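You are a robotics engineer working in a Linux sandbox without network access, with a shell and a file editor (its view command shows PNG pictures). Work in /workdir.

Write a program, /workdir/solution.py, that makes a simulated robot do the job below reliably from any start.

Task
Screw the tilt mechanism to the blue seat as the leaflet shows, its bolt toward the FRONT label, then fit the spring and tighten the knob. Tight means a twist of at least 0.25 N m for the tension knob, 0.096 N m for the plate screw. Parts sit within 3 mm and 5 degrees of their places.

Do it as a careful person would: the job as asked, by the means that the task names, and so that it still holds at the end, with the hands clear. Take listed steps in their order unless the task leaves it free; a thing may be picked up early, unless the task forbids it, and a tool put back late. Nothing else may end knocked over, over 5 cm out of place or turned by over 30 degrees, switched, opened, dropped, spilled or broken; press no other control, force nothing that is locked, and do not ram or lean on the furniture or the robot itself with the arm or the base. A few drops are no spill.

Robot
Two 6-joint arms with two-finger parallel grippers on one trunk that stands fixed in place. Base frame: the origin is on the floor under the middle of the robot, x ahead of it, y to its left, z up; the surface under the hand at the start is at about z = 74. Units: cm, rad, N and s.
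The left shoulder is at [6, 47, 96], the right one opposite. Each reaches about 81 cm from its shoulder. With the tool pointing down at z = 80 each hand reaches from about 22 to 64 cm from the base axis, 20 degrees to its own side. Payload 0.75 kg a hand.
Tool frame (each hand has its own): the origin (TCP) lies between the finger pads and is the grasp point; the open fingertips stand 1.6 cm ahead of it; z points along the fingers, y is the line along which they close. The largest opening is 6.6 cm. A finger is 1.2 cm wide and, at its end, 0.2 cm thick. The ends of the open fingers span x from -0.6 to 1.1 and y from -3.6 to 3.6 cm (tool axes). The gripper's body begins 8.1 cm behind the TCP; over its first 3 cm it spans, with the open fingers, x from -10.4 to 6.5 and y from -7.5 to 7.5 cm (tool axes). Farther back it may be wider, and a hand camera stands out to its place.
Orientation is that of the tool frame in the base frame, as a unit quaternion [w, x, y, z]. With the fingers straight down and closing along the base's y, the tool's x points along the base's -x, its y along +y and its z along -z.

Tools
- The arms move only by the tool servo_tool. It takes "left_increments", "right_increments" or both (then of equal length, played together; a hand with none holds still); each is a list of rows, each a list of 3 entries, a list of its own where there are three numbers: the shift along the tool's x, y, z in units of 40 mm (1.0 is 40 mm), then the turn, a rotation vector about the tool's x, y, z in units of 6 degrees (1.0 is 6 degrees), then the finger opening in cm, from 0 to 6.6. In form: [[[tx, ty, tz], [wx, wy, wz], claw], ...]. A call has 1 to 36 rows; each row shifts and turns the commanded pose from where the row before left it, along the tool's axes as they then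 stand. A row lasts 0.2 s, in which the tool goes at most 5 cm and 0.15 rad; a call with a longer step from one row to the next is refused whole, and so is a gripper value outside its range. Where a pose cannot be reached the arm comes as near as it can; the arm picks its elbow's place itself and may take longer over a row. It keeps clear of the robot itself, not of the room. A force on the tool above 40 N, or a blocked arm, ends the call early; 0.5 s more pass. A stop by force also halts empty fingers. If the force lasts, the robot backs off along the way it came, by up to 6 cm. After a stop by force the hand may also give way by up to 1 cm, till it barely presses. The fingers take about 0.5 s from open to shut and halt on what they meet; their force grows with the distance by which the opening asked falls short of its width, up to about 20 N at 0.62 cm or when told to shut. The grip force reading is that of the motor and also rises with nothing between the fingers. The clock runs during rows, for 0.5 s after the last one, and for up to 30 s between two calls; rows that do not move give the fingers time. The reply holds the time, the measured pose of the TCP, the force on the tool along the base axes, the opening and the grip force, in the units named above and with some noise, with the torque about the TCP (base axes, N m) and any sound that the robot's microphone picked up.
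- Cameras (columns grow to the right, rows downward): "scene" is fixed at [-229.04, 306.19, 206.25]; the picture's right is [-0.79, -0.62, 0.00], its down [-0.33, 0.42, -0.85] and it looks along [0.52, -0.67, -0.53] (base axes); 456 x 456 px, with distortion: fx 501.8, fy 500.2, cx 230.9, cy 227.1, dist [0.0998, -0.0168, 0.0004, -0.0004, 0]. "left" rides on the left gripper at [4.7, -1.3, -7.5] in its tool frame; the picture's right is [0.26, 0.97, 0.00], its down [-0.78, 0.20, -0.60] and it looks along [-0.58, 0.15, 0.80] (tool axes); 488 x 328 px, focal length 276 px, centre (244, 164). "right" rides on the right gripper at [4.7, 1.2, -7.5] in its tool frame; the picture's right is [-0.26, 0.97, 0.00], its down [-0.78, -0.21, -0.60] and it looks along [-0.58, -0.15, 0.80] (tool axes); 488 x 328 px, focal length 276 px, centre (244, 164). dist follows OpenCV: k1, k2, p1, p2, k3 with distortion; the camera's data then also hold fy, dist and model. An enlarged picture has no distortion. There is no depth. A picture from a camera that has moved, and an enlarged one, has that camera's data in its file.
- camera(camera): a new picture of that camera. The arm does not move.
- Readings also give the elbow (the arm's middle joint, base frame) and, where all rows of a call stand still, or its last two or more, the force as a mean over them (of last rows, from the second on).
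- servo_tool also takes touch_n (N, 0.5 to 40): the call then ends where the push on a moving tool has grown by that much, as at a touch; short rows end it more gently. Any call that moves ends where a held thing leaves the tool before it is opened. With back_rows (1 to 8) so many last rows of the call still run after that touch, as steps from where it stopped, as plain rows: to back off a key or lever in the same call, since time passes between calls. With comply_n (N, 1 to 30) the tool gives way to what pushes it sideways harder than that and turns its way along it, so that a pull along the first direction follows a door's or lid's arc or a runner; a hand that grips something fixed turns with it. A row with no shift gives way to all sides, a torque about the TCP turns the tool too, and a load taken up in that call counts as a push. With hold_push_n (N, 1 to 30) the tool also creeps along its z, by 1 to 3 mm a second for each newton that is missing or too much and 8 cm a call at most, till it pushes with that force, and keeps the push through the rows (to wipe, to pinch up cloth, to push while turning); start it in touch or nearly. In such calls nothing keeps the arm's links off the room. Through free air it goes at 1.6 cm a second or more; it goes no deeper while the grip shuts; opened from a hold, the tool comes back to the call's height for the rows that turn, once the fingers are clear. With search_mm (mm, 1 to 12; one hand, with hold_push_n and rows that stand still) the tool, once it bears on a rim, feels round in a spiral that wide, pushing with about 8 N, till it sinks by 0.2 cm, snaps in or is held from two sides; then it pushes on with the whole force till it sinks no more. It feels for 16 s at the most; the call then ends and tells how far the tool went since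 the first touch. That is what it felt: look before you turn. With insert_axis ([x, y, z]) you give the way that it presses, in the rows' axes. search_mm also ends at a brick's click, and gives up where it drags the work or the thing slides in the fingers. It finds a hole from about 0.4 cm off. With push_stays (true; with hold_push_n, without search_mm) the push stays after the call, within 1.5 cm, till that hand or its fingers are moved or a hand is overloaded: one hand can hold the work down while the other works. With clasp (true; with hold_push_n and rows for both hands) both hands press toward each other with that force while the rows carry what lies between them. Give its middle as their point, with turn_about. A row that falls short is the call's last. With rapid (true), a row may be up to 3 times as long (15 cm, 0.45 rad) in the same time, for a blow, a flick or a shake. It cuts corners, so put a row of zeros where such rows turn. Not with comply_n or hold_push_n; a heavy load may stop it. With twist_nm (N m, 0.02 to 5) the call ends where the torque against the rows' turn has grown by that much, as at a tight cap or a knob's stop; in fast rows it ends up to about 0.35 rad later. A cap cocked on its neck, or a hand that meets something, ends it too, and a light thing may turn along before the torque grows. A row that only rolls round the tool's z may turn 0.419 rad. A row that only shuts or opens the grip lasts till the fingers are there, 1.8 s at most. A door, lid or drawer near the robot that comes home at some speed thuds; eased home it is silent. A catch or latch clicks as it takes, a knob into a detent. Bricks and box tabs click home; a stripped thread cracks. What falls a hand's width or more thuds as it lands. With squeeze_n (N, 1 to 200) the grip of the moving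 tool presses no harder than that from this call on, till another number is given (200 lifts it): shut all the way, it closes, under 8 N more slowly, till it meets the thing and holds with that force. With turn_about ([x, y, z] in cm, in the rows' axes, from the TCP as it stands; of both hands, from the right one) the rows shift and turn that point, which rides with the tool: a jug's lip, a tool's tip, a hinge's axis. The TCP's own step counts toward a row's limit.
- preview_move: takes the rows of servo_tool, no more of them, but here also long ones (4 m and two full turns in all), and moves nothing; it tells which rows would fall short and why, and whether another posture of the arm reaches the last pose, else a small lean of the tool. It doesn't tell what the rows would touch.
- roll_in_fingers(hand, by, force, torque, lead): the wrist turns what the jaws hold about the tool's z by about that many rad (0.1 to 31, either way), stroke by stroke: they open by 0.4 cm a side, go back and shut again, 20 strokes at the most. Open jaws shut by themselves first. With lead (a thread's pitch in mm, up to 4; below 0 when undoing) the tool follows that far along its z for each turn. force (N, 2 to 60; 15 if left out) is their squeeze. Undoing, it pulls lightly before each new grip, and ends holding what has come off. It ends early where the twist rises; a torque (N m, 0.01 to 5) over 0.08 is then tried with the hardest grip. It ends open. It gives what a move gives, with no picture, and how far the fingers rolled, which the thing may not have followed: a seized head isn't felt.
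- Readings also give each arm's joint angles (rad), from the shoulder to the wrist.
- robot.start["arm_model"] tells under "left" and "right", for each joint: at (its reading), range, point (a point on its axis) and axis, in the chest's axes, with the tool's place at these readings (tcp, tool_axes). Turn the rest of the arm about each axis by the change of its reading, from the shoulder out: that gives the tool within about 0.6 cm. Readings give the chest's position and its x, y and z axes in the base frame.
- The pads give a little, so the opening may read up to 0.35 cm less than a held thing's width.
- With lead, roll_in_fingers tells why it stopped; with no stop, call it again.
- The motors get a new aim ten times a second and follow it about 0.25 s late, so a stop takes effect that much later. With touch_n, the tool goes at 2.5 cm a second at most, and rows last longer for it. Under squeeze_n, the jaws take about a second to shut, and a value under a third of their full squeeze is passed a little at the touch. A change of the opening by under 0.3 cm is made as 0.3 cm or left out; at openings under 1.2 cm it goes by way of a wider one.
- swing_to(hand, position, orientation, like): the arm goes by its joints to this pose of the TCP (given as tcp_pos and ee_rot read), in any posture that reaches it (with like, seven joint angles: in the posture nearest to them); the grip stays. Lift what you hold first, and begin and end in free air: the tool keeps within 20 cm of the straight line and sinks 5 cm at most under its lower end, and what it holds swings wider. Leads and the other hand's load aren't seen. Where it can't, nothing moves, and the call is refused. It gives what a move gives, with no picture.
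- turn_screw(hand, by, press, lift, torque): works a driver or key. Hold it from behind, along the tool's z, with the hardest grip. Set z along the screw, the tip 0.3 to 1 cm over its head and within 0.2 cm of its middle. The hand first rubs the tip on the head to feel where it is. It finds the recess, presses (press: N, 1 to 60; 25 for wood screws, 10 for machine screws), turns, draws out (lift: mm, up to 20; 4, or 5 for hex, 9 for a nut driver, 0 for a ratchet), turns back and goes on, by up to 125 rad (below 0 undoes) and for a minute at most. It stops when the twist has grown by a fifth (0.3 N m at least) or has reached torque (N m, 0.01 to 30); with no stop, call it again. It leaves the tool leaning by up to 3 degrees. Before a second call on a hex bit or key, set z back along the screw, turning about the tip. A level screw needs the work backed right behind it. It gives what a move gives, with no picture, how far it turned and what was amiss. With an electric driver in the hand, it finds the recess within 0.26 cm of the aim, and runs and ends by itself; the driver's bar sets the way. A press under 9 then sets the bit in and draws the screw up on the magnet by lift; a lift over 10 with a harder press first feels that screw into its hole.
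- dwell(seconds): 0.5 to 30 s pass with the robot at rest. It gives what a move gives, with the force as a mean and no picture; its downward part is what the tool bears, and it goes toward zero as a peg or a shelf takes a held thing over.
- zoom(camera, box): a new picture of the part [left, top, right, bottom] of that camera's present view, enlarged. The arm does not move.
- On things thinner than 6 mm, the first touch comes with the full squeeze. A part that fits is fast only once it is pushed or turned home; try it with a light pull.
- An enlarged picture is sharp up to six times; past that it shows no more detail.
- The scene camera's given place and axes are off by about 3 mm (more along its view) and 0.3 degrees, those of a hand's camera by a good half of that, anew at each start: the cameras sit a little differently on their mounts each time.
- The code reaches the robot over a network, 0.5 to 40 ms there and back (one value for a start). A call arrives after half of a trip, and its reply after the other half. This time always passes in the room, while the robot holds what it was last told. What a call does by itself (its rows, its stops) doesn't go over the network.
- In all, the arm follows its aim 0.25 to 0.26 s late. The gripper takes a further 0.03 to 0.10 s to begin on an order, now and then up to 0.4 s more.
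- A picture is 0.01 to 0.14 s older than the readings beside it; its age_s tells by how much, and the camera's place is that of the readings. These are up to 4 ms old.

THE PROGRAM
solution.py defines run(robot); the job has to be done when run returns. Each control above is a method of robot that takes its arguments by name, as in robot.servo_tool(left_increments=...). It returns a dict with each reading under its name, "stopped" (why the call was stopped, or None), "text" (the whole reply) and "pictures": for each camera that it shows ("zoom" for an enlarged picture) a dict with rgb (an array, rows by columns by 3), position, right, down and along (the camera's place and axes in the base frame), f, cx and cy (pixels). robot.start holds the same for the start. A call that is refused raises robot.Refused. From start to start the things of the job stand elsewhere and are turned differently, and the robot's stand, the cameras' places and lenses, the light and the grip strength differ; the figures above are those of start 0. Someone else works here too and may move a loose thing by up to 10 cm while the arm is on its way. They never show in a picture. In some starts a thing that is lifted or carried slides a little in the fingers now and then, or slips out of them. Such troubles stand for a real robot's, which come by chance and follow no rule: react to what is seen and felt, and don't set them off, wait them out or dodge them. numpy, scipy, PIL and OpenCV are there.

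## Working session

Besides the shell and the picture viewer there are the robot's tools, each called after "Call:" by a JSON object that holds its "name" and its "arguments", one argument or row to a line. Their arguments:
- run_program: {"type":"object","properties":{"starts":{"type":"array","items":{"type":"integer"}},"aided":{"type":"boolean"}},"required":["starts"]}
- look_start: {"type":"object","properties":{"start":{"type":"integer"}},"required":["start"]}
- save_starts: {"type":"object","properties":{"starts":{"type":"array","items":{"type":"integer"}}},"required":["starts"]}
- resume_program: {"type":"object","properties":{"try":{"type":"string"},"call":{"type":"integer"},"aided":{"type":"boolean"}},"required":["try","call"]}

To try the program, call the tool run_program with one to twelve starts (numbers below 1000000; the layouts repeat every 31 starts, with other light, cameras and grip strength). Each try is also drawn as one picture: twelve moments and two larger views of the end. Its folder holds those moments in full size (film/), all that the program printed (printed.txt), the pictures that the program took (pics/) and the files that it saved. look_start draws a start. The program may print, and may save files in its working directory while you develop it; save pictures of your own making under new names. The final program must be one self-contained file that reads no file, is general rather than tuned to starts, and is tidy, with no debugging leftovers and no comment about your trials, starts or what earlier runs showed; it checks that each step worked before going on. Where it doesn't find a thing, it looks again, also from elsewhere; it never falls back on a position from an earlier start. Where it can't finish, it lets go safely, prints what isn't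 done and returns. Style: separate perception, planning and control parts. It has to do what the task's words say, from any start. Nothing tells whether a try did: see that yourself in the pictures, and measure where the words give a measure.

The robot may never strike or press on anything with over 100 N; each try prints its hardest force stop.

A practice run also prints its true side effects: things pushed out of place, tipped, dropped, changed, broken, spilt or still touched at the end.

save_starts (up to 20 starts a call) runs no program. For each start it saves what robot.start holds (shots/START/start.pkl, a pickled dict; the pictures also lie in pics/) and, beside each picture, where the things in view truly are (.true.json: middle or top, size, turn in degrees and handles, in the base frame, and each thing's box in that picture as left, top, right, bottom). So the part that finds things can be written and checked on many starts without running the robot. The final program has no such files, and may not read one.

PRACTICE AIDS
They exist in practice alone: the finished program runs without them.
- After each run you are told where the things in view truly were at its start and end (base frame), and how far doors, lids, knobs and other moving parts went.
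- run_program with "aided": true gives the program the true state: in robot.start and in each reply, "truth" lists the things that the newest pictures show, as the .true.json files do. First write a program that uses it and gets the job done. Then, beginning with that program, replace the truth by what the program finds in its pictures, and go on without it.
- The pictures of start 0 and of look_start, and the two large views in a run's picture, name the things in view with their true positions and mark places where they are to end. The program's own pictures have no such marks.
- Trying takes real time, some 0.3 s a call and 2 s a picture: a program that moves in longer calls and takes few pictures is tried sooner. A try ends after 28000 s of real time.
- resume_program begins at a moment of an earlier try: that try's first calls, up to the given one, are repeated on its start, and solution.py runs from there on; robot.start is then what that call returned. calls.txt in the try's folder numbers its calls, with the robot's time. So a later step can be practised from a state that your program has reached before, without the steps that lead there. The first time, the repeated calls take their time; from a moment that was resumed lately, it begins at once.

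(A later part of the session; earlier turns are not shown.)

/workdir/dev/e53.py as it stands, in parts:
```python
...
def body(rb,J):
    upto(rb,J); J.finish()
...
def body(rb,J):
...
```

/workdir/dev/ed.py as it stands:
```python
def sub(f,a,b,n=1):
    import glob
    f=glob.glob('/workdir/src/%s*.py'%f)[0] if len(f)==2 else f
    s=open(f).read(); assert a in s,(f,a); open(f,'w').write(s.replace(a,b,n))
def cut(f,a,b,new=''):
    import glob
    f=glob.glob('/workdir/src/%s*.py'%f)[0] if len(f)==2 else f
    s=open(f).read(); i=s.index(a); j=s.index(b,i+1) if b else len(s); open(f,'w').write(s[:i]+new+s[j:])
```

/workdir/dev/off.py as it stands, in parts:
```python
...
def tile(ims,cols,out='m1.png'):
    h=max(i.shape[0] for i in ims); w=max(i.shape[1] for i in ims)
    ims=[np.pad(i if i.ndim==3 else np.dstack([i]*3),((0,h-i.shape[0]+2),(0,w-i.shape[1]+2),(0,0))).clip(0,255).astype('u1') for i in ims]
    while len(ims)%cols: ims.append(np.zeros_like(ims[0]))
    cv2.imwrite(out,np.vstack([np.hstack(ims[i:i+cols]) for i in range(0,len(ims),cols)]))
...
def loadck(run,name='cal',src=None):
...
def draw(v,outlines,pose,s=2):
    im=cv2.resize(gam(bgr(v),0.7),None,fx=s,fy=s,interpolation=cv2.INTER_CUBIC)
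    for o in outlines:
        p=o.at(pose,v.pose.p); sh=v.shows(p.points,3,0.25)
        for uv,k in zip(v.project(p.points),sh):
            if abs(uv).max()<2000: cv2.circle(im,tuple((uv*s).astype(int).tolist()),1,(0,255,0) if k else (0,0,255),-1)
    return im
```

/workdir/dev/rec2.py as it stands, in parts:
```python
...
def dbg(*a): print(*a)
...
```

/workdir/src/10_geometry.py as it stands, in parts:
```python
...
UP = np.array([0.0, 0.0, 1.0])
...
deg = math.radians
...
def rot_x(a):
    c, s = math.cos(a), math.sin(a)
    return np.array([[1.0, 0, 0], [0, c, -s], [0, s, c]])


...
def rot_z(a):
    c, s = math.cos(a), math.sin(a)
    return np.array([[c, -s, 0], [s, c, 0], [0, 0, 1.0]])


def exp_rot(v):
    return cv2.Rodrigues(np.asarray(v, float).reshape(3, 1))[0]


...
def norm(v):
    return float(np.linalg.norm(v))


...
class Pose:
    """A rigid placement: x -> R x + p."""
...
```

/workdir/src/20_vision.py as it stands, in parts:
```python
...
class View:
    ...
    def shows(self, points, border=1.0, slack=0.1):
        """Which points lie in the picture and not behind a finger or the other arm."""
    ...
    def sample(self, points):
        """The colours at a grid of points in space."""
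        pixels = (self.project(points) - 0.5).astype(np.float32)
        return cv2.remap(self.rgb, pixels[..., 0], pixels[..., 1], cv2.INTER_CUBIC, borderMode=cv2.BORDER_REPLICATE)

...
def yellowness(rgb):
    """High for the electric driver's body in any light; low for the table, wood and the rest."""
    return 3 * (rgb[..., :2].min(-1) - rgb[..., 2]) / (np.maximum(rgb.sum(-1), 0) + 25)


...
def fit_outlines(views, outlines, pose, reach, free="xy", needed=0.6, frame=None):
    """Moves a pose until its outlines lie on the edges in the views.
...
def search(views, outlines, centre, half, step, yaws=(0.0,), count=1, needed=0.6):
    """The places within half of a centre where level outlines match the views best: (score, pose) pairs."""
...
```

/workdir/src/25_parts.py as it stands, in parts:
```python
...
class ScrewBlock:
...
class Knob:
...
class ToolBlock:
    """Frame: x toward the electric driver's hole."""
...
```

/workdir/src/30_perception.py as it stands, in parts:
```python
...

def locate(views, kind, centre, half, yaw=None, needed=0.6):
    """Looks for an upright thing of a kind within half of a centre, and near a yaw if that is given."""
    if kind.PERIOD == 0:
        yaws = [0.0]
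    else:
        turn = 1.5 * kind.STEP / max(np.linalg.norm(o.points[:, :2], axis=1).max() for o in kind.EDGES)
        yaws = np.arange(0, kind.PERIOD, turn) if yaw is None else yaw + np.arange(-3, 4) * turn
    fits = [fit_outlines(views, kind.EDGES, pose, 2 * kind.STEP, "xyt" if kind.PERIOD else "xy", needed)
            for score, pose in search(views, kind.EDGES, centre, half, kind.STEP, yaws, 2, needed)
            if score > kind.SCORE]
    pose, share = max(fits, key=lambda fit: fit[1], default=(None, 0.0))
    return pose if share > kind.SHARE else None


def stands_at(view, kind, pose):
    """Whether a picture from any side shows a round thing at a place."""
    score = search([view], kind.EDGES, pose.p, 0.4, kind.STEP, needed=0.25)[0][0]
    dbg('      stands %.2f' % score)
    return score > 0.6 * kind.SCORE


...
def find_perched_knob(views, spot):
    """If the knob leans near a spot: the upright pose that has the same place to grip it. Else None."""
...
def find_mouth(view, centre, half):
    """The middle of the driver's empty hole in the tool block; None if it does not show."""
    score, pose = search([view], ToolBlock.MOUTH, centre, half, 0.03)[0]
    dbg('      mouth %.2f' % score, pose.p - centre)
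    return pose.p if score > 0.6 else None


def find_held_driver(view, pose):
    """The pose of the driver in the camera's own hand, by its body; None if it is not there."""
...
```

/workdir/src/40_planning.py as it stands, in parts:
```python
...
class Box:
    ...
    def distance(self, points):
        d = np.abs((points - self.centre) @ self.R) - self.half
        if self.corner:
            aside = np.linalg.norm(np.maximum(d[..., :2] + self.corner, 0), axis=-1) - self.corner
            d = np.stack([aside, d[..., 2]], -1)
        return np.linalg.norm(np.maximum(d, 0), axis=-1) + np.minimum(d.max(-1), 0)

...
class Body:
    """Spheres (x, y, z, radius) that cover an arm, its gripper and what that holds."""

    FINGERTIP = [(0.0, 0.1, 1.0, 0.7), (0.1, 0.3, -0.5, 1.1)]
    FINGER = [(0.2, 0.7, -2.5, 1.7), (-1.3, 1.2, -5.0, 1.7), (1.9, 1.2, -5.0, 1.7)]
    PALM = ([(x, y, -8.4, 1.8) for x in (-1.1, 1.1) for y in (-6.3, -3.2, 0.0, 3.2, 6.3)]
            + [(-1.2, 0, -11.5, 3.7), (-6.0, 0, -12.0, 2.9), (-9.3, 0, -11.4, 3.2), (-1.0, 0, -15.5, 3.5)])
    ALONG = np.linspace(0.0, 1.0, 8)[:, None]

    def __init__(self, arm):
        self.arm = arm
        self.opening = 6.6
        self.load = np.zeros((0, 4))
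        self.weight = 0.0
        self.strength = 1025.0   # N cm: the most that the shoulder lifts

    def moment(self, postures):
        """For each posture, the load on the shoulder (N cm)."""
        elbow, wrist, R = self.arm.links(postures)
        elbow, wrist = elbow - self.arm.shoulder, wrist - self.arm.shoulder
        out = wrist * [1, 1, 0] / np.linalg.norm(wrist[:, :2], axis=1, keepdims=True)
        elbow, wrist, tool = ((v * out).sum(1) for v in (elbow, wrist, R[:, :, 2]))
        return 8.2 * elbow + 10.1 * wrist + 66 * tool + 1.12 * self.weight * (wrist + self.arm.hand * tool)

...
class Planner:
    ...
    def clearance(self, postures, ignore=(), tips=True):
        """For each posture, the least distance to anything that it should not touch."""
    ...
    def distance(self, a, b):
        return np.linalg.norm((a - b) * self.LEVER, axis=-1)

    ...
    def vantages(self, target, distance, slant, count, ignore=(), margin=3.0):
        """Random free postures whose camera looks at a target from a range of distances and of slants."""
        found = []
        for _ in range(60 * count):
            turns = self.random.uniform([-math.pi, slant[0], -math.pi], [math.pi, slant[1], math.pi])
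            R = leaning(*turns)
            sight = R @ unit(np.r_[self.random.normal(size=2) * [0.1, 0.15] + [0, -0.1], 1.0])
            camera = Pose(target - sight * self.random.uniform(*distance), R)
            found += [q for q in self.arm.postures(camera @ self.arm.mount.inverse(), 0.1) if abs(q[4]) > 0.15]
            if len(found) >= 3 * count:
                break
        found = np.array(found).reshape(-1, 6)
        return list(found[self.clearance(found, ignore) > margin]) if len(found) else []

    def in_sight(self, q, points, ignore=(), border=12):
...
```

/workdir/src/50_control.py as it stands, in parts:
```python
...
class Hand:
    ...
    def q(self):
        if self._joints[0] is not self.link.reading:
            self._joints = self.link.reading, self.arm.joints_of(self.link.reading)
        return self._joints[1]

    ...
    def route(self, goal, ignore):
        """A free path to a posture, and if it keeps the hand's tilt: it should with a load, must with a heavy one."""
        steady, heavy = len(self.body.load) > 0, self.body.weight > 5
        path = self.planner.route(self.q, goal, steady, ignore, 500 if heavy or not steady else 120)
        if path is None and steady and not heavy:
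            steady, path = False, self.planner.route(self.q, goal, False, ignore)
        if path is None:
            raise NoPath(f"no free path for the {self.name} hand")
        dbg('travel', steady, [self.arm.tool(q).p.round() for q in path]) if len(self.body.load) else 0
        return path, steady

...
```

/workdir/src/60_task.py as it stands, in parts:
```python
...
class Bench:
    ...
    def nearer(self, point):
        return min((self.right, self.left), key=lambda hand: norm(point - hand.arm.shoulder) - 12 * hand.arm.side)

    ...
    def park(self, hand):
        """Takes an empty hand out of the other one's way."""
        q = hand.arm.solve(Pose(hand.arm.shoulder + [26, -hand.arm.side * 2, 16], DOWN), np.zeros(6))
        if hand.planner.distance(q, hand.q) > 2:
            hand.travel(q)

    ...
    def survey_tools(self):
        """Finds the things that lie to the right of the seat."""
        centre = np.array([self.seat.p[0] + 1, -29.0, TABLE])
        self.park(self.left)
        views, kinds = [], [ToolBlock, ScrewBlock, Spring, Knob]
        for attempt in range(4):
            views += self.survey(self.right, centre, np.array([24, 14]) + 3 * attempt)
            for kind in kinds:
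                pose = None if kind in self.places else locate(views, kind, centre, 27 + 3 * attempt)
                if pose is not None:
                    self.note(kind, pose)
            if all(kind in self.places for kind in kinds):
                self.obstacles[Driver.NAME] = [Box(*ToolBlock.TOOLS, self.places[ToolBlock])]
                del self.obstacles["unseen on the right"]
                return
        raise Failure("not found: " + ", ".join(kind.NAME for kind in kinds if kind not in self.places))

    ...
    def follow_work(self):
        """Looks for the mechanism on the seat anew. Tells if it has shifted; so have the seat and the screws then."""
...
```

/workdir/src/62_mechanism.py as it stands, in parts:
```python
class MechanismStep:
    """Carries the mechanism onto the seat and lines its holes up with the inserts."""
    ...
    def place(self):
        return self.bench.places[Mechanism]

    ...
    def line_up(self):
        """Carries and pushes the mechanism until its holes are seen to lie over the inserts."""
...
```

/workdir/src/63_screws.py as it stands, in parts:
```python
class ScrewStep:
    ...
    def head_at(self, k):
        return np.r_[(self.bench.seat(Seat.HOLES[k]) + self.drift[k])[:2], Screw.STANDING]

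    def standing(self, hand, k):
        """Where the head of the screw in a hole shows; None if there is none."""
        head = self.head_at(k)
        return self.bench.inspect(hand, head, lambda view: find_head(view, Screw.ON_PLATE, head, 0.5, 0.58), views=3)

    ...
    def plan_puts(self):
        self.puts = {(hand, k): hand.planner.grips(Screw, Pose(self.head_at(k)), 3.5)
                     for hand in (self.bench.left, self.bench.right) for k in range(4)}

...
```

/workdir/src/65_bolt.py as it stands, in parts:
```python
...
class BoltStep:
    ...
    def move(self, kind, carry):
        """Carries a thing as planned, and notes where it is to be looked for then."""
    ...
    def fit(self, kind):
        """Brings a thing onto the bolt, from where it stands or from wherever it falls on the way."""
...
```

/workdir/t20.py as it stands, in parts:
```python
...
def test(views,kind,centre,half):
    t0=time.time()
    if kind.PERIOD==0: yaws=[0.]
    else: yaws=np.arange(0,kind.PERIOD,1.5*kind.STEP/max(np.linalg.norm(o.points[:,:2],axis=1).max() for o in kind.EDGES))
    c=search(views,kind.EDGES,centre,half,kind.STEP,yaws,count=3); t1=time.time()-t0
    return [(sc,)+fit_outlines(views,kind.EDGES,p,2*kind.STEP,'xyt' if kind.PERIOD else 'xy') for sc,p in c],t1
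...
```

```bash
cd /workdir; cat src/62_mechanism.py | sed -n '95,213p'; cat src/70_main.py; grep -v '^    \|^  File\|^$' runs/111_start161/o.txt | sed 's/  */ /g' | cut -c1-160 | sed -n '/checkpoint right/,$p' | grep -v 'likely\|fallen\|examine' | head -60; tail -45 dev/e53.py
```

```text
    def let_go(self):
        self.hand.release(Hand.OPEN)
        self.hand.slide(self.hand.pose.shifted(4 * UP))

    def carry(self):
        """Brings the mechanism from the table onto the seat."""
        bench, hand = self.bench, self.hand
        for _ in range(5):
            grip, over, target, place = self.plan_carry()
            hand.travel(over)
            shift = bench.check(Mechanism, [hand.picture()])
            if shift is None:
                bench.find(hand, Mechanism, [self.place.p], 14)
            elif shift < 1.0 and (grip := self.take(grip)):
                break
        else:
            raise Failure("the mechanism could not be gripped")
        del bench.obstacles[Mechanism.NAME]
        hand.body.weight = Mechanism.WEIGHT / 3
        hand.slide(self.lifting_place() @ grip)
        hand.body.weight = Mechanism.WEIGHT
        hand.slide((self.lifting_place() @ grip).shifted(9 * UP))
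        hand.travel(target)
        hand.slide((place @ grip).shifted(-0.2 * UP), 0.4)
        hand.body.weight = 0.0
        hand.relax()
        lies = hand.pose @ grip.inverse()
        dbg('lies', lies.p - place.p, lies.yaw - place.yaw)
        bench.note(Mechanism, Pose([*lies.p[:2], Seat.TOP], rot_z(lies.yaw)))
        self.let_go()

    def push(self):
        (hand, pose, over, opening), way, length, effect = self.plan_push()
        bench = self.bench
        bench.make_room(hand, over)
        hand.grip(opening)
        hand.travel(over)
        if opening:
            self.straddle(pose)
            moved = hand.shove(pose.R.T @ way * -opening / 2, way, length, 0.45)
        else:
            hand.approach(pose.shifted(0.6 * UP), self.FINGERTIP, within=0.1, tries=2)
            hand.step(pose)
            moved = hand.shove(self.FINGERTIP, way, length, 0.8)
        dbg('pushed', hand.name, pose.R[:, 2], way, '%.2f of %.2f' % (moved, length), effect * moved / length)
        bench.note(Mechanism, self.place.nudged(effect * moved / length))
        hand.slide(hand.pose.shifted(4.5 * UP))
        hand.grip(Hand.OPEN)
        if hand is not self.hand:
            bench.park(hand)

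    def sight(self, half):
        """For the holes that show: their places in the model, where they lie, and where the inserts below them lie."""
        found = []
        for hole in Seat.HOLES:
            spot = self.place(hole)
            seen = self.bench.inspect(self.hand, spot, lambda view: find_hole_and_nut(view, spot, half))
            if seen is not None:
                found.append((hole, *seen))
        return np.array(found).reshape(-1, 3, 3).transpose(1, 0, 2)

    def measure(self):
        """Finds the mechanism on the seat by its holes; gives how far the worst one lies from its insert."""
        bench = self.bench
        for half in (1.0, 0.7, 0.7, 1.0):
            model, holes, nuts = self.sight(half)
            pose = fit_some(model, holes, 0.2)
            if pose is None:
                bench.find(self.hand, Mechanism, [self.place.p], 10)
                continue
            bench.note(Mechanism, pose)
            seat = fit_some(model, nuts, 0.2)
            if seat is not None and apart(seat, bench.seat) > 0.35:
                bench.set_seat(seat)
            pose = fit_some(model, bench.seat(model) + holes - nuts, 0.05)
            dbg('measure', self.place.p - bench.seat.p, pose and (pose.p - bench.seat.p, round(pose.yaw - bench.seat.yaw, 4)))
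            if pose is not None:
                bench.note(Mechanism, pose)
            if pose is not None or apart(self.place, bench.seat) > 0.45:
                return apart(self.place, bench.seat)
        raise Failure("the mechanism's holes and the inserts are not seen")

    def find(self):
        """Finds the mechanism: below where it left the hand, else where it was last seen, else left of the seat."""
        bench = self.bench
        if bench.lost is not None:
            below = bench.lost * [1, 1, 0]
            bench.obstacles[Mechanism.NAME] = [Box(below + [-16, -16, TABLE], bench.lost + [16, 16, 2])]
            bench.find(self.hand, Mechanism, [below + TABLE * UP, below + Seat.TOP * UP], 10)
        else:
            last = self.place.p if Mechanism in bench.places else np.array([bench.seat.p[0], 40.0, TABLE])
            bench.find(self.hand, Mechanism, [last], 16)
        bench.obstacles.pop("unseen on the left", None)
        bench.lost = None

    def line_up(self):
        """Carries and pushes the mechanism until its holes are seen to lie over the inserts."""
        bench = self.bench
        for attempt in range(24):
            try:
                if self.place.p[2] < Seat.TOP - 1:
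                    self.carry()
                else:
                    miss = self.measure()
                    dbg('MISS', miss)
                    if miss < (self.GOOD if attempt < 14 else self.FAIR):
                        return
                    self.push()
            except Dropped:
                dbg('TROUBLE')
                bench.lost = self.hand.pose.p
                self.let_go()
                self.find()
        raise Failure("the mechanism's holes could not be lined up")

    def run(self):
        self.bench.park(self.bench.right)
        self.find()
        self.line_up()


def attempt(bench, name, *actions):
    """Does a step's actions; after trouble it lets go and begins anew, twice at the most. Tells if they got done."""
    for _ in range(3):
        try:
            for action in actions:
                action()
            print("Done:", name)
            return True
        except Exception as trouble:   # whatever it is, the hands must end empty and clear
            print(f"Trouble ({name}): {trouble}")
            dbg(traceback.format_exc())
            bench.stand_down()
    return False


def run(robot):
    bench = Bench(robot)
    bolt = BoltStep(bench)
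    steps = [("find the seat", bench.calibrate),
             ("put the mechanism on the seat", MechanismStep(bench).run),
             ("find the small parts and the tools", bench.survey_tools),
             ("screw the mechanism down", ScrewStep(bench).run, DriverStep(bench).run),
             ("fit the spring", lambda: bolt.fit(Spring)),
             ("put the knob on", lambda: bolt.fit(Knob)),
             ("tighten the knob", bolt.tighten)]
    while steps and attempt(bench, *steps[0]):
        steps.pop(0)
    bench.finish()
    if steps:
        print("Not done:", "; ".join(name for name, *_ in steps))
#215 checkpoint right call 215 t 271.8 cpu 31
#215 [99. 0.2 0.1 0.4] [ 0.8 99. 1.9 0.1] 3 [1, 2]
#218 sight 3 [0. 0. 0.] [-0.015 -0.03 0. ]
#221 head 0.97 [0.02 0.04 0. ]
#221 bring right 3 [ 0. 0. -1.] [ 0. 0. -1.]
#236 gap 0.99 [ 0.012 -0.076 -0.05 ] (0, 0) [ 0. 0. -1.]
#240 travel True [array([ 33., -30., 81.]), array([ 42., -15., 85.]), array([43., -6., 86.])]
#244 sight 3 [-0.015 -0.03 0. ] [0.03 0.015 0. ]
#254 sink 3 [0. 0. 0.] [ 0.007 -0.008 -0.593]
#263 head 0.89 [-0.02 0.02 0. ]
#263 stands 3 [43.203 -5.989 81.1 ]
#263 [99. 0.2 0.1 0.4] [ 0.8 99. 1.9 0.1] 3 [1, 2]
#265 bring left 1 [ 0.261 -0.372 -0.891] [ 0.387 -0.237 -0.891]
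#277 gap 0.96 [-0.009 0.016 -0.046] (27, 0) [ 0.261 -0.372 -0.891]
#281 travel True [array([43., -6., 86.]), array([47., -3., 95.]), array([55., 8., 92.]), array([58., 15., 86.])]
#286 sight 1 [0. 0. 0.] [ 0.045 -0.015 0. ]
#290 sink 1 [0. 0. 0.] [-0.007 0.041 -0.581]
#299 head 0.79 [-0.02 0.02 0. ]
#299 stands 1 [57.985 15.185 81.1 ]
#301 [99. 0.2 0.1 0.4] [ 0.8 99. 1.9 0.1] 3 [1, 2]
#305 sight 3 [ 0.015 -0.015 0. ] [-0.09 0.18 0. ]
#308 head 0.96 [-0.02 -0.04 0. ]
#308 bring right 3 [ 0. 0. -1.] [ 0. 0. -1.]
#318 gap 0.99 [ 0.043 -0.065 -0.095] (0, 0) [ 0. 0. -1.]
#322 travel True [array([ 33., -26., 81.]), array([ 41., -14., 85.]), array([43., -6., 86.])]
#326 sight 3 [-0.075 0.165 0. ] [-0.045 -0.09 0. ]
#336 sink 3 [0. 0. 0.] [ 0.018 -0.048 -0.681]
#336 EMU drag 3
#337 STEPFAIL Traceback (most recent call last):
<run_path>.Bumped: emulated
#355 FOLLOW [ 0.775 1.365 -0. ] -0.02240542979757265
#368 measure [ 0.04 -0.032 -0. ] None
#410 measure [ 0.038 -0.055 -0. ] None
#423 measure [-0.1 -0.043 -0. ] None
#423 STEPFAIL Traceback (most recent call last):
<run_path>.Failure: the mechanism's holes and the inserts are not seen
#440 FOLLOW [0.111 0.009 0. ] -0.0056526679977881855
#455 measure [-0.118 -0.215 -0. ] None
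#455 MISS 0.502150199322678
#455 plan [-0.202 0.104 -0.269] [0.13 0. 0. 0. 0. 0. 0.03 0. 0. 0. 0.2 0. 0. 0. 0. 0. 0. ] 10 [('right', np.float64(0.5), 0.0)]
#464 shove F 0.2 step 0.25 went 0.177 moved 0.00 [-0.16 -0. -0.12]
#465 shove F 0.1 step 0.25 went 0.292 moved 0.00 [-0.14 -0. -0.04]
#466 shove F 0.1 step 0.25 went 0.245 moved 0.00 [-0.08 -0. -0.03]
#467 shove F 0.5 step 0.25 went 0.107 moved 0.00 [-0. -0. -0.11]
#468 shove F 1.3 step 0.25 went -0.009 moved 0.00 [-0. -0. -0.12]
#469 shove F 1.9 step 0.25 went 0.049 moved 0.00 [ 0.01 0. -0.1 ]
#470 shove F 2.5 step 0.25 went 0.024 moved 0.03 [ 0. 0. -0.07]
#471 shove F 2.8 step 0.13 went 0.025 moved 0.06 [ 0. 0. -0.07]
#472 shove F 3.1 step 0.11 went 0.028 moved 0.09 [ 0.02 0. -0.06]
#473 shove F 3.2 step 0.09 went 0.032 moved 0.12 [ 0.02 0. -0.06]
#474 shove F 3.4 step 0.07 went 0.019 moved 0.14 [ 0. 0. -0.05]
#475 shove F 3.5 step 0.07 went 0.035 moved 0.17 [ 0. 0. -0.03]
#476 shove F 3.7 step 0.07 went 0.009 moved 0.18 [-0.01 -0. -0.02]
#477 shove F 3.8 step 0.07 went 0.012 moved 0.19 [ 0.01 0. -0.01]
#479 pushed right [ 0.119 0.211 -0.97 ] [-0.01 1. 0. ] 0.19 of 0.22 [-0.002 0.176 0. 0. 0. -0.007]
#497 measure [-0.003 0.157 -0. ] None
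#514 measure [ 0.117 0.239 -0. ] None
#527 measure [ 0.005 0.108 -0. ] None
#543 measure [-0.187 -0.101 -0. ] None
#543 STEPFAIL Traceback (most recent call last):
def run(robot): guarded(robot,body)
# emulated slips: SLIP(hand) tells whether this carry is to be dropped
SLIP=lambda hand: False
RNG=np.random.default_rng(1)
_travel,_play=Hand.travel,Hand.play
def travel(s,goal,ignore=()):
    s.slip_at=None
    if len(s.body.load) and SLIP(s): s.slip_at=RNG.uniform(0.05,0.95)*norm(s.arm.tool(goal).p-s.pose.p); s.slip_from=s.pose.p
    _travel(s,goal,ignore)
    if s.slip_at is not None: s.slip_at=0; s.play([[[0,0,0],[0,0,0],0.0]])
def play(s,rows,**o):
    if getattr(s,'slip_at',None) is None: return _play(s,rows,**o)
    P=s.pose
    for n,r in enumerate(rows):
        P=P@Pose(np.array(r[0])*4,exp_rot(np.array(r[1])*deg(6)))
        if norm(P.p-s.slip_from)>=s.slip_at:
            s.slip_at=None; g=max(s.gap+0.35,1.25); z=[[0,0,0],[0,0,0],g]
            _play(s,rows[:n]+[[r[0],r[1],g] for r in (rows[n:]+[z]*3)[:3]]+[z]*2); s.command=s.q; s.grip(0.0); s.rest(1.0)
            print('SLIPPED at',s.pose.p.round(1),s.gap,[(t['name'][:12],t['centre'],t.get('tilt')) for t in truth(s.link.reading,'') if norm((t['centre']-s.pose.p)[:2])<12 and 'seat' not in t['name'] and 'mech' not in t['name']])
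            raise Dropped('emulated')
    return _play(s,rows,**o)
Hand.travel,Hand.play=travel,play
def body(rb,J):
    import builtins
    H=int(abs(rb.start['left_tcp_pos'][0]*100+rb.start['right_tcp_pos'][1]*100+rb.start['right_force'][0]*10)+0.5)
    mode=H%3; builtins.print('mode',mode); print('MODE',mode); R=np.random.default_rng(H); N={'knob':0,'stuck':0,'put':0,'skip':0}; nput=int(R.integers(1,4))
    bput,pick,rise,sput=BoltStep.put,Hand.pick_up,Hand.rise,ScrewStep.put
    def bput2(s,hand,kind,foot,grip):
        if kind is Knob and mode and not N['knob']:
            N['knob']=1; s.bench.make_room(hand,grip.before); hand.travel(grip.before)
            s.lower(hand,kind,foot,grip.pose.R,[s.bolt+0.55*rot_z(R.uniform(0,6.3))[:,0]],1.3); print('EMU perch'); return hand.let_go(kind)
        return bput(s,hand,kind,foot,grip)
    def pick2(s,kind,place,grip):
        if mode==1 and kind is Screw and s.name=='left' and place.R[2,2]>0.99 and N['stuck']<2: N['stuck']+=1; N['skip']=1; print('EMU stuck')
        return pick(s,kind,place,grip)
    def rise2(s,*a,**k):
        if N['skip']: N['skip']=0; return
        return rise(s,*a,**k)
    def sput2(s,hand,held,grip,k):
        ok=sput(s,hand,held,grip,k); N['put']+=1
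        if mode==2 and N['put']==nput:
            print('EMU drag',nput); hand.slide(hand.pose.shifted(np.array([0.3,3.0,0])*R.choice([-1,1])),0.5); raise Bumped('emulated')
        return ok
    BoltStep.put,Hand.pick_up,Hand.rise,ScrewStep.put=bput2,pick2,rise2,sput2
    upto(rb,J); J.finish()
```

```bash
cd /workdir; cat dev/ed.py; grep -n -A8 'def leaning\|def turn_between\|def turned_about' src/10_geometry.py; cat > e1.py <<'E'
exec(open('dev/ed.py').read())
sub('30','''def locate(views, kind, centre, half, yaw=None, needed=0.6):
    """Looks for an upright thing of a kind within half of a centre, and near a yaw if that is given."""''',
'''def locate(views, kind, centre, half, yaw=None, needed=0.6, test=None):
    """Looks for an upright thing of a kind within half of a centre; if given, near a yaw and passing a test."""''')
cut('30','''    fits = [fit_outlines(views, kind.EDGES, pose, 2 * kind.STEP''','''def stands_at''','''    fits = []
    for score, pose in search(views, kind.EDGES, centre, half, kind.STEP, yaws, 3, needed):
        if score > kind.SCORE:
            pose, share = fit_outlines(views, kind.EDGES, pose, 2 * kind.STEP, "xyt" if kind.PERIOD else "xy", needed)
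            if share > kind.SHARE and (test is None or test(views, pose)):
                fits.append((score + share, pose))
    return max(fits, key=lambda fit: fit[0])[1] if fits else None


def holds_driver(views, block):
    """Whether the driver's yellow body shows over either hole of the tool block at a pose."""
    for end in (1, -1):
        spots = block(ToolBlock.HOLE * [end, 1, 1] + np.linspace(13 * UP, 20 * UP, 8))[None]
        values = np.concatenate([yellowness(view.sample(spots))[view.shows(spots, 2, 0.3)] for view in views])
        if len(values) > 3 and (values > 0.6).mean() > 0.5:
            return True
    return False


''')
sub('30','return pose.p if score > 0.6 else None\n\n\ndef find_held','return pose.p if score > 0.4 else None\n\n\ndef find_held')
sub('60','''            for kind in kinds:
                pose = None if kind in self.places else locate(views, kind, centre, 27 + 3 * attempt)
''','''            for kind in (kind for kind in kinds if kind not in self.places):
                pose = locate(views, kind, centre, 27 + 3 * attempt, test=holds_driver if kind is ToolBlock else None)
''')
sub('40','''        self.strength = 1025.0   # N cm: the most that the shoulder lifts
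''','''        self.strength = 1025.0   # N cm: the most that the shoulder lifts slowly
''')
sub('40','''    ALONG = np.linspace(0.0, 1.0, 8)[:, None]
''','''    ALONG = np.linspace(0.0, 1.0, 8)[:, None]
    EASY = 865.0   # N cm: the most that the shoulder lifts briskly
''')
sub('40','''        return list(found[self.clearance(found, ignore) > margin]) if len(found) else []
''','''        if not len(found):
            return []
        return list(found[(self.clearance(found, ignore) > margin) & (self.body.moment(found) < Body.EASY)])
''')
sub('50','''steady, ignore, 500 if heavy or not steady else 120)''','''steady, ignore, 120 if steady and not heavy else 500)''')
cut('50','''        if path is None and steady and not heavy:''','''        if path is None:
            raise NoPath''','''        if path is None and steady and not heavy:
            steady, path = False, self.planner.route(self.q, goal, False, ignore)
''')
E
grep -n 'heavy\|steady' src/50_control.py; grep -n 'SHOULDER\|travel True\|travel False' runs/111_start187/o.txt | head -3; grep -n 'WEIGHT' src/*.py
```

```text
def sub(f,a,b,n=1):
    import glob
    f=glob.glob('/workdir/src/%s*.py'%f)[0] if len(f)==2 else f
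    s=open(f).read(); assert a in s,(f,a); open(f,'w').write(s.replace(a,b,n))
def cut(f,a,b,new=''):
    import glob
    f=glob.glob('/workdir/src/%s*.py'%f)[0] if len(f)==2 else f
    s=open(f).read(); i=s.index(a); j=s.index(b,i+1) if b else len(s); open(f,'w').write(s[:i]+new+s[j:])
65:def turn_between(a, b):
66-    """The shortest rotation that takes direction a to direction b."""
67-    a, b = unit(a), unit(b)
68-    axis = np.cross(a, b)
69-    return exp_rot(axis / max(norm(axis), 1e-12) * math.atan2(norm(axis), a @ b))
70-
71-
72-class Pose:
73-    """A rigid placement: x -> R x + p."""
--
95:    def turned_about(self, point, R):
96-        return Pose(point + R @ (self.p - point), R @ self.R)
97-
98-    def toward(self, other, share):
99-        return self.nudged(np.r_[other.p - self.p, log_rot(other.R @ self.R.T)] * share)
100-
101-    @property
102-    def yaw(self):
103-        return math.atan2(self.R[1, 0], self.R[0, 0])
--
106:def leaning(azimuth, lean, roll=0.0):
107-    """A tool orientation: leaned from straight down toward an azimuth, then rolled about its z."""
108-    return rot_z(azimuth) @ rot_y(-lean) @ DOWN @ rot_z(roll)
109-
110-
111-class Arm:
112-    """One arm. Joint vectors are motor readings; the calibration maps them to true poses."""
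113-
114-    LOW = np.array([-3.054, -1.815, 0.035, -3.054, -1.833, -3.054])
169:        """A free path to a posture, and if it keeps the hand's tilt: it should with a load, must with a heavy one."""
170:        steady, heavy = len(self.body.load) > 0, self.body.weight > 5
171:        path = self.planner.route(self.q, goal, steady, ignore, 500 if heavy or not steady else 120)
172:        if path is None and steady and not heavy:
173:            steady, path = False, self.planner.route(self.q, goal, False, ignore)
176:        dbg('travel', steady, [self.arm.tool(q).p.round() for q in path]) if len(self.body.load) else 0
177:        return path, steady
180:        """Goes along a path by straight joint moves, short ones with a heavy load; tells if the shoulder kept up."""
197:            path, steady = self.route(goal, ignore)
198:            if steady:
200:                    self.follow(self.planner.leg(a, b, steady))
201:            if steady or self.swing(path):
5:#139 travel True [array([41., 43., 85.]), array([55., 11., 85.])]
90:#404 travel True [array([ 44., -28.,  81.]), array([ 54., -11.,  85.]), array([53., -4., 86.])]
122:#538 travel True [array([54., -8., 84.]), array([47., -6., 85.]), array([53., -4., 85.])]
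src/25_parts.py:62:    WEIGHT, WIDTH = 11.0, 5.57
src/25_parts.py:70:    MIDDLE_OF_WEIGHT, GYRATION = np.array([0.8, 0.6, 0.0]), 8.0
src/25_parts.py:152:    WEIGHT, WIDTH = 3.5, 4.16
src/62_mechanism.py:60:        middle, arm = Mechanism.MIDDLE_OF_WEIGHT, norm(Seat.HOLES[0])
src/62_mechanism.py:92:        hand.hold(Mechanism.SPHERES, self.place, Mechanism.WEIGHT)
src/62_mechanism.py:113:        hand.body.weight = Mechanism.WEIGHT / 3
src/62_mechanism.py:115:        hand.body.weight = Mechanism.WEIGHT
src/64_driver.py:68:        hand.hold(Driver.SPHERES, pose, Driver.WEIGHT, pivots=True)
```

```bash
cd /workdir; python - <<'E'
s=open('e1.py').read()
i=s.index("sub('40','''        return list(found[self.clearance")
s=s[:i]+'''
sub('50',"""steady, ignore, 500 if heavy or not steady else 120)""","""steady, ignore, 2000 if heavy else 120 if steady else 500)""")
sub('50',"""self.planner.route(self.q, goal, False, ignore)""","""self.planner.route(self.q, goal, False, ignore, 3000)""")
sub('50',"""by straight joint moves, short ones with a heavy load; tells""","""by straight joint moves; tells""")
cut('50',"""            stride = 7 if self.body.weight else 45""","""                self.move(q)
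                if self.q[1]""","""            for q in self.planner.strides(a, b):
""")
sub('40',"""    def route(self, start""",\'\'\'    def strides(self, a, b):
        """The stops of a straight joint move: close-set with a heavy load, and where the shoulder lifts hard."""
        parts = max(self.distance(a, b) / (7 if self.body.weight else 45), np.abs(b - a).max() / 1.6, 0.1)
        shares = np.linspace(0, 1, math.ceil(parts) + 1)
        if not self.body.weight and b[1] < a[1]:
            fine = np.linspace(0, 1, math.ceil((a[1] - b[1]) / 0.04) + 1)
            shares = np.union1d(shares, fine[1:][self.body.moment(a + np.outer(fine[:-1], b - a)) > Body.EASY])
        return a + np.outer(shares[1:], b - a)

    def route(self, start\'\'\')
sub('60',"""                gains[i] *= (1 - 0.7 * likeness) / (1 + hand.planner.distance(q, hand.q) / 500)
""","""                effort = hand.planner.distance(q, hand.q) / 500 + 0.5 * (hand.body.moment(q)[0] > Body.EASY)
                gains[i] *= (1 - 0.7 * likeness) / (1 + effort)
""")
# perched knob
cut('30','def find_perched_knob','def find_mouth',\'\'\'def find_perched_knob(views, spot):
    """The pose of the knob if it hangs on the bolt's end, with its foot near a spot; else None."""
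    def fit(pose, reach):
        return fit_outlines(views, Knob.EDGES, pose, reach, "xyzab", 0.3, Pose(pose(Knob.HEIGHT * UP)))

    if len(views) < 2:
        return None
    tilts = [exp_rot(deg(lean) * rot_z(azimuth)[:, 0]) for lean, count in ((8, 4), (22, 8), (36, 14))
             for azimuth in np.arange(count) * 2 * math.pi / count]
    fits = [fit(fit(Pose(spot, R), 0.9)[0], 0.5) for R in tilts]
    pose, share = fit(max(fits, key=lambda found: found[1])[0], 0.3)
    dbg('      perched %.2f' % share, pose.p - spot, pose.R[:, 2])
    return pose if share > 0.3 and norm(pose.p - spot) < 1.8 else None


\'\'\')
sub('65',"""            ends.append(place @ Pose(kind.HEIGHT * UP, rot_x(math.pi)))
""","""            ends.append(place @ Pose(kind.HEIGHT * UP, rot_x(math.pi)))
        elif 0.5 < place.R[2, 2] <= 0.99:
            ends = [place @ Pose(R=rot_z(deg(turn))) for turn in range(0, 360, 20)]
""")
sub('50',"UP if place.R[2, 2] > 0.99 else -way","UP if place.R[2, 2] > 0.5 else -way")
# resettle
sub('63',\'\'\'    def retrieve(self, free):
        """Looks for the lost screw in the holes close by, else wherever it lies, and takes it to a free hole."""
        bench, spot = self.bench, self.bench.lost
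        slots = bench.places[ScrewBlock](ScrewBlock.HEADS)
        for k in (k for k in free if norm((self.head_at(k) - spot)[:2]) < 6):
            self.heads[k] = self.standing(bench.nearer(spot), k)
            if self.heads[k] is not None:
                bench.lost = None
                return
\'\'\',\'\'\'    def fell_in(self):
        """Whether the lost screw is seen to stand in a hole close by; it is noted there then."""
        bench, spot = self.bench, self.bench.lost
        for k in range(4):
            if self.heads[k] is None and norm((self.head_at(k) - spot)[:2]) < 6:
                self.heads[k] = self.standing(bench.nearer(spot), k)
                if self.heads[k] is not None:
                    bench.lost = None
                    return True
        return False

    def retrieve(self, free):
        """Looks for the lost screw in the holes close by, else wherever it lies, and takes it to a free hole."""
        bench, spot = self.bench, self.bench.lost
        slots = bench.places[ScrewBlock](ScrewBlock.HEADS)
        if self.fell_in():
            return
\'\'\')
cut('63',"""        bench, count = self.bench, sum(head""","""    def plan_order""","""        bench, self.drift[:] = self.bench, 0.0
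        bench.follow_work()
        if bench.lost is not None:
            self.fell_in()
        if sum(head is not None for head in self.heads) < 2:
            bench.park(bench.right)
            MechanismStep(bench).line_up()
            bench.park(bench.left)
        self.plan_puts()

""")
'''
open('e1.py','w').write(s)
E
cp -r src src_bak_0825; python e1.py; diff -r src src_bak_0825 | grep -c '^[<>]'
cat > t100.py <<'E'
exec(open('dev/off.py').read())
import re,time
run=sys.argv[1]
txt=open(run+'/o.txt').read()
J,V,L=loadck(run,'spring'); del L
bolt=J.places[Spring].p
ims=[]
for m in re.finditer(r'#(\d+) +perched (.*)',txt):
    n=int(m[1]); ids=[i for i in V if i<=n][-3:]; views=[V[i] for i in ids]
    t=time.time(); print(n,'old',m[2][:9],end=' '); p=find_perched_knob(views,np.r_[bolt[:2],Knob.SEATED+Knob.PERCH])
    if len(ims)<6: ims+=[draw(v,Knob.EDGES,p or Pose(),1) for v in views]
tile(ims,3,'m_%s.png'%run[-3:])
E
for s in 157 158 164 180; do python t100.py runs/111_start$s; done
```

```text
105
1125 old 0.28 0.07       perched 0.24 [-0.027 -0.029 -0.273] [0.368 0.435 0.822]
1428 old 0.31 0.62       perched 0.35 [ 0.046 -0.127 -0.251] [0.356 0.452 0.818]
1476 old 0.91 0.79       perched 0.58 [ 0.273 -0.277  0.119] [-0.157  0.223  0.962]
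1611 old 0.29 0.08       perched 0.31 [-0.034  0.103 -0.211] [ 0.57  -0.054  0.82 ]
1951 old 0.27 0.08       perched 0.30 [-0.001  0.002 -0.162] [ 0.544 -0.204  0.814]
1029 old 0.20 0.08       perched 0.21 [-0.085 -0.085 -0.236] [0.525 0.257 0.811]
1372 old 0.32 0.08       perched 0.52 [ 0.019  0.174 -0.144] [-0.466 -0.366  0.805]
1700 old 0.28 0.08       perched 0.32 [ 0.15   0.127 -0.24 ] [ 0.3   -0.484  0.822]
946 old 0.20 0.07       perched 0.44 [ 0.119  0.075 -0.25 ] [-0.554 -0.172  0.815]
1293 old 0.53 0.20       perched 0.34 [ 0.134  0.053 -0.259] [-0.398  0.401  0.825]
1590 old 0.50 0.58       perched 0.39 [ 0.112 -0.002 -0.207] [-0.389  0.411  0.824]
1643 old 0.25 0.69       perched 0.59 [ 0.04   0.099 -0.212] [-0.518 -0.24   0.821]
1797 old 0.30 0.47       perched 0.36 [ 0.201  0.029 -0.231] [0.146 0.513 0.846]
1229 old 0.22 0.10       perched 0.21 [-0.198 -0.416  0.352] [0.283 0.556 0.781]
1558 old 0.27 0.09       perched 0.28 [ 0.03  -0.007 -0.274] [ 0.534 -0.191  0.823]
1903 old 0.29 0.09       perched 0.27 [-0.     0.016 -0.276] [0.524 0.22  0.823]
```

View /workdir/m_180.png

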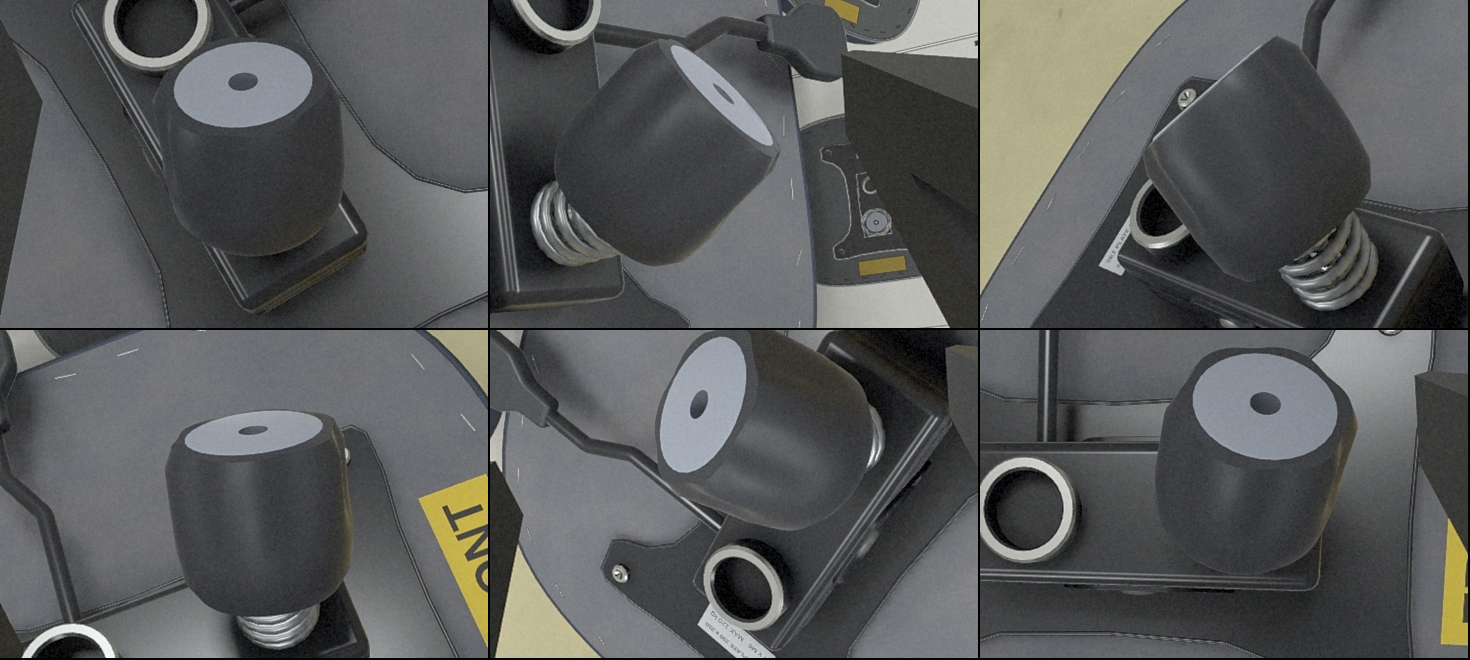

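```bash
cd /workdir; cat > t101.py <<'E'
exec(open('dev/off.py').read())
import re,time
run=sys.argv[1]
txt=open(run+'/o.txt').read()
J,V,L=loadck(run,'spring'); del L
bolt=J.places[Spring].p
for m in re.finditer(r'#(\d+) +ring (.*)',txt):
    n=int(m[1]); ids=[i for i in V if i<=n][-3:]; views=[V[i] for i in ids]
    t=time.time(); print(n,end=' '); p=find_perched_knob(views,np.r_[bolt[:2],Knob.SEATED+0.55])
E
for s in 145 146 147 148 150 152 154 155; do python t101.py runs/109_start$s; done; sed -i 's/Knob.SEATED+Knob.PERCH/Knob.SEATED+0.55/' t100.py; for s in 157 180; do python t100.py runs/111_start$s; done
```

```text
768       perched 0.12 [0.764 1.492 0.909] [-0.045 -0.641  0.766]
689       perched 0.13 [-0.387  0.235  0.414] [ 0.049 -0.676  0.736]
753       perched 0.14 [ 0.645 -0.035  0.032] [-0.19   0.656  0.73 ]
744       perched 0.13 [-1.444 -0.892  0.428] [-0.063  0.671  0.738]
779       perched 0.13 [ 1.067  2.931 -0.738] [-0.077 -0.544  0.835]
863       perched 0.13 [ 0.546 -0.286  0.136] [-0.136  0.542  0.829]
835       perched 0.15 [-0.021 -0.374 -0.47 ] [-0.307 -0.478  0.823]
989       perched 0.12 [0.042 0.44  0.569] [-0.235 -0.625  0.744]
1125 old 0.28 0.07       perched 0.25 [-0.016 -0.041 -0.025] [0.366 0.438 0.821]
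1428 old 0.31 0.62       perched 0.36 [ 0.052 -0.129 -0.002] [0.355 0.452 0.818]
1476 old 0.91 0.79       perched 0.58 [ 0.273 -0.277  0.369] [-0.157  0.223  0.962]
1611 old 0.29 0.08       perched 0.30 [-0.039  0.093  0.044] [ 0.571 -0.052  0.819]
1951 old 0.27 0.08       perched 0.25 [-0.052 -0.027  0.118] [ 0.554 -0.198  0.809]
1229 old 0.22 0.10       perched 0.22 [ 0.072  0.008 -0.09 ] [0.235 0.496 0.836]
1558 old 0.27 0.09       perched 0.28 [ 0.031 -0.007 -0.024] [ 0.534 -0.191  0.824]
1903 old 0.29 0.09       perched 0.27 [-0.004  0.018 -0.025] [0.525 0.219 0.822]
```

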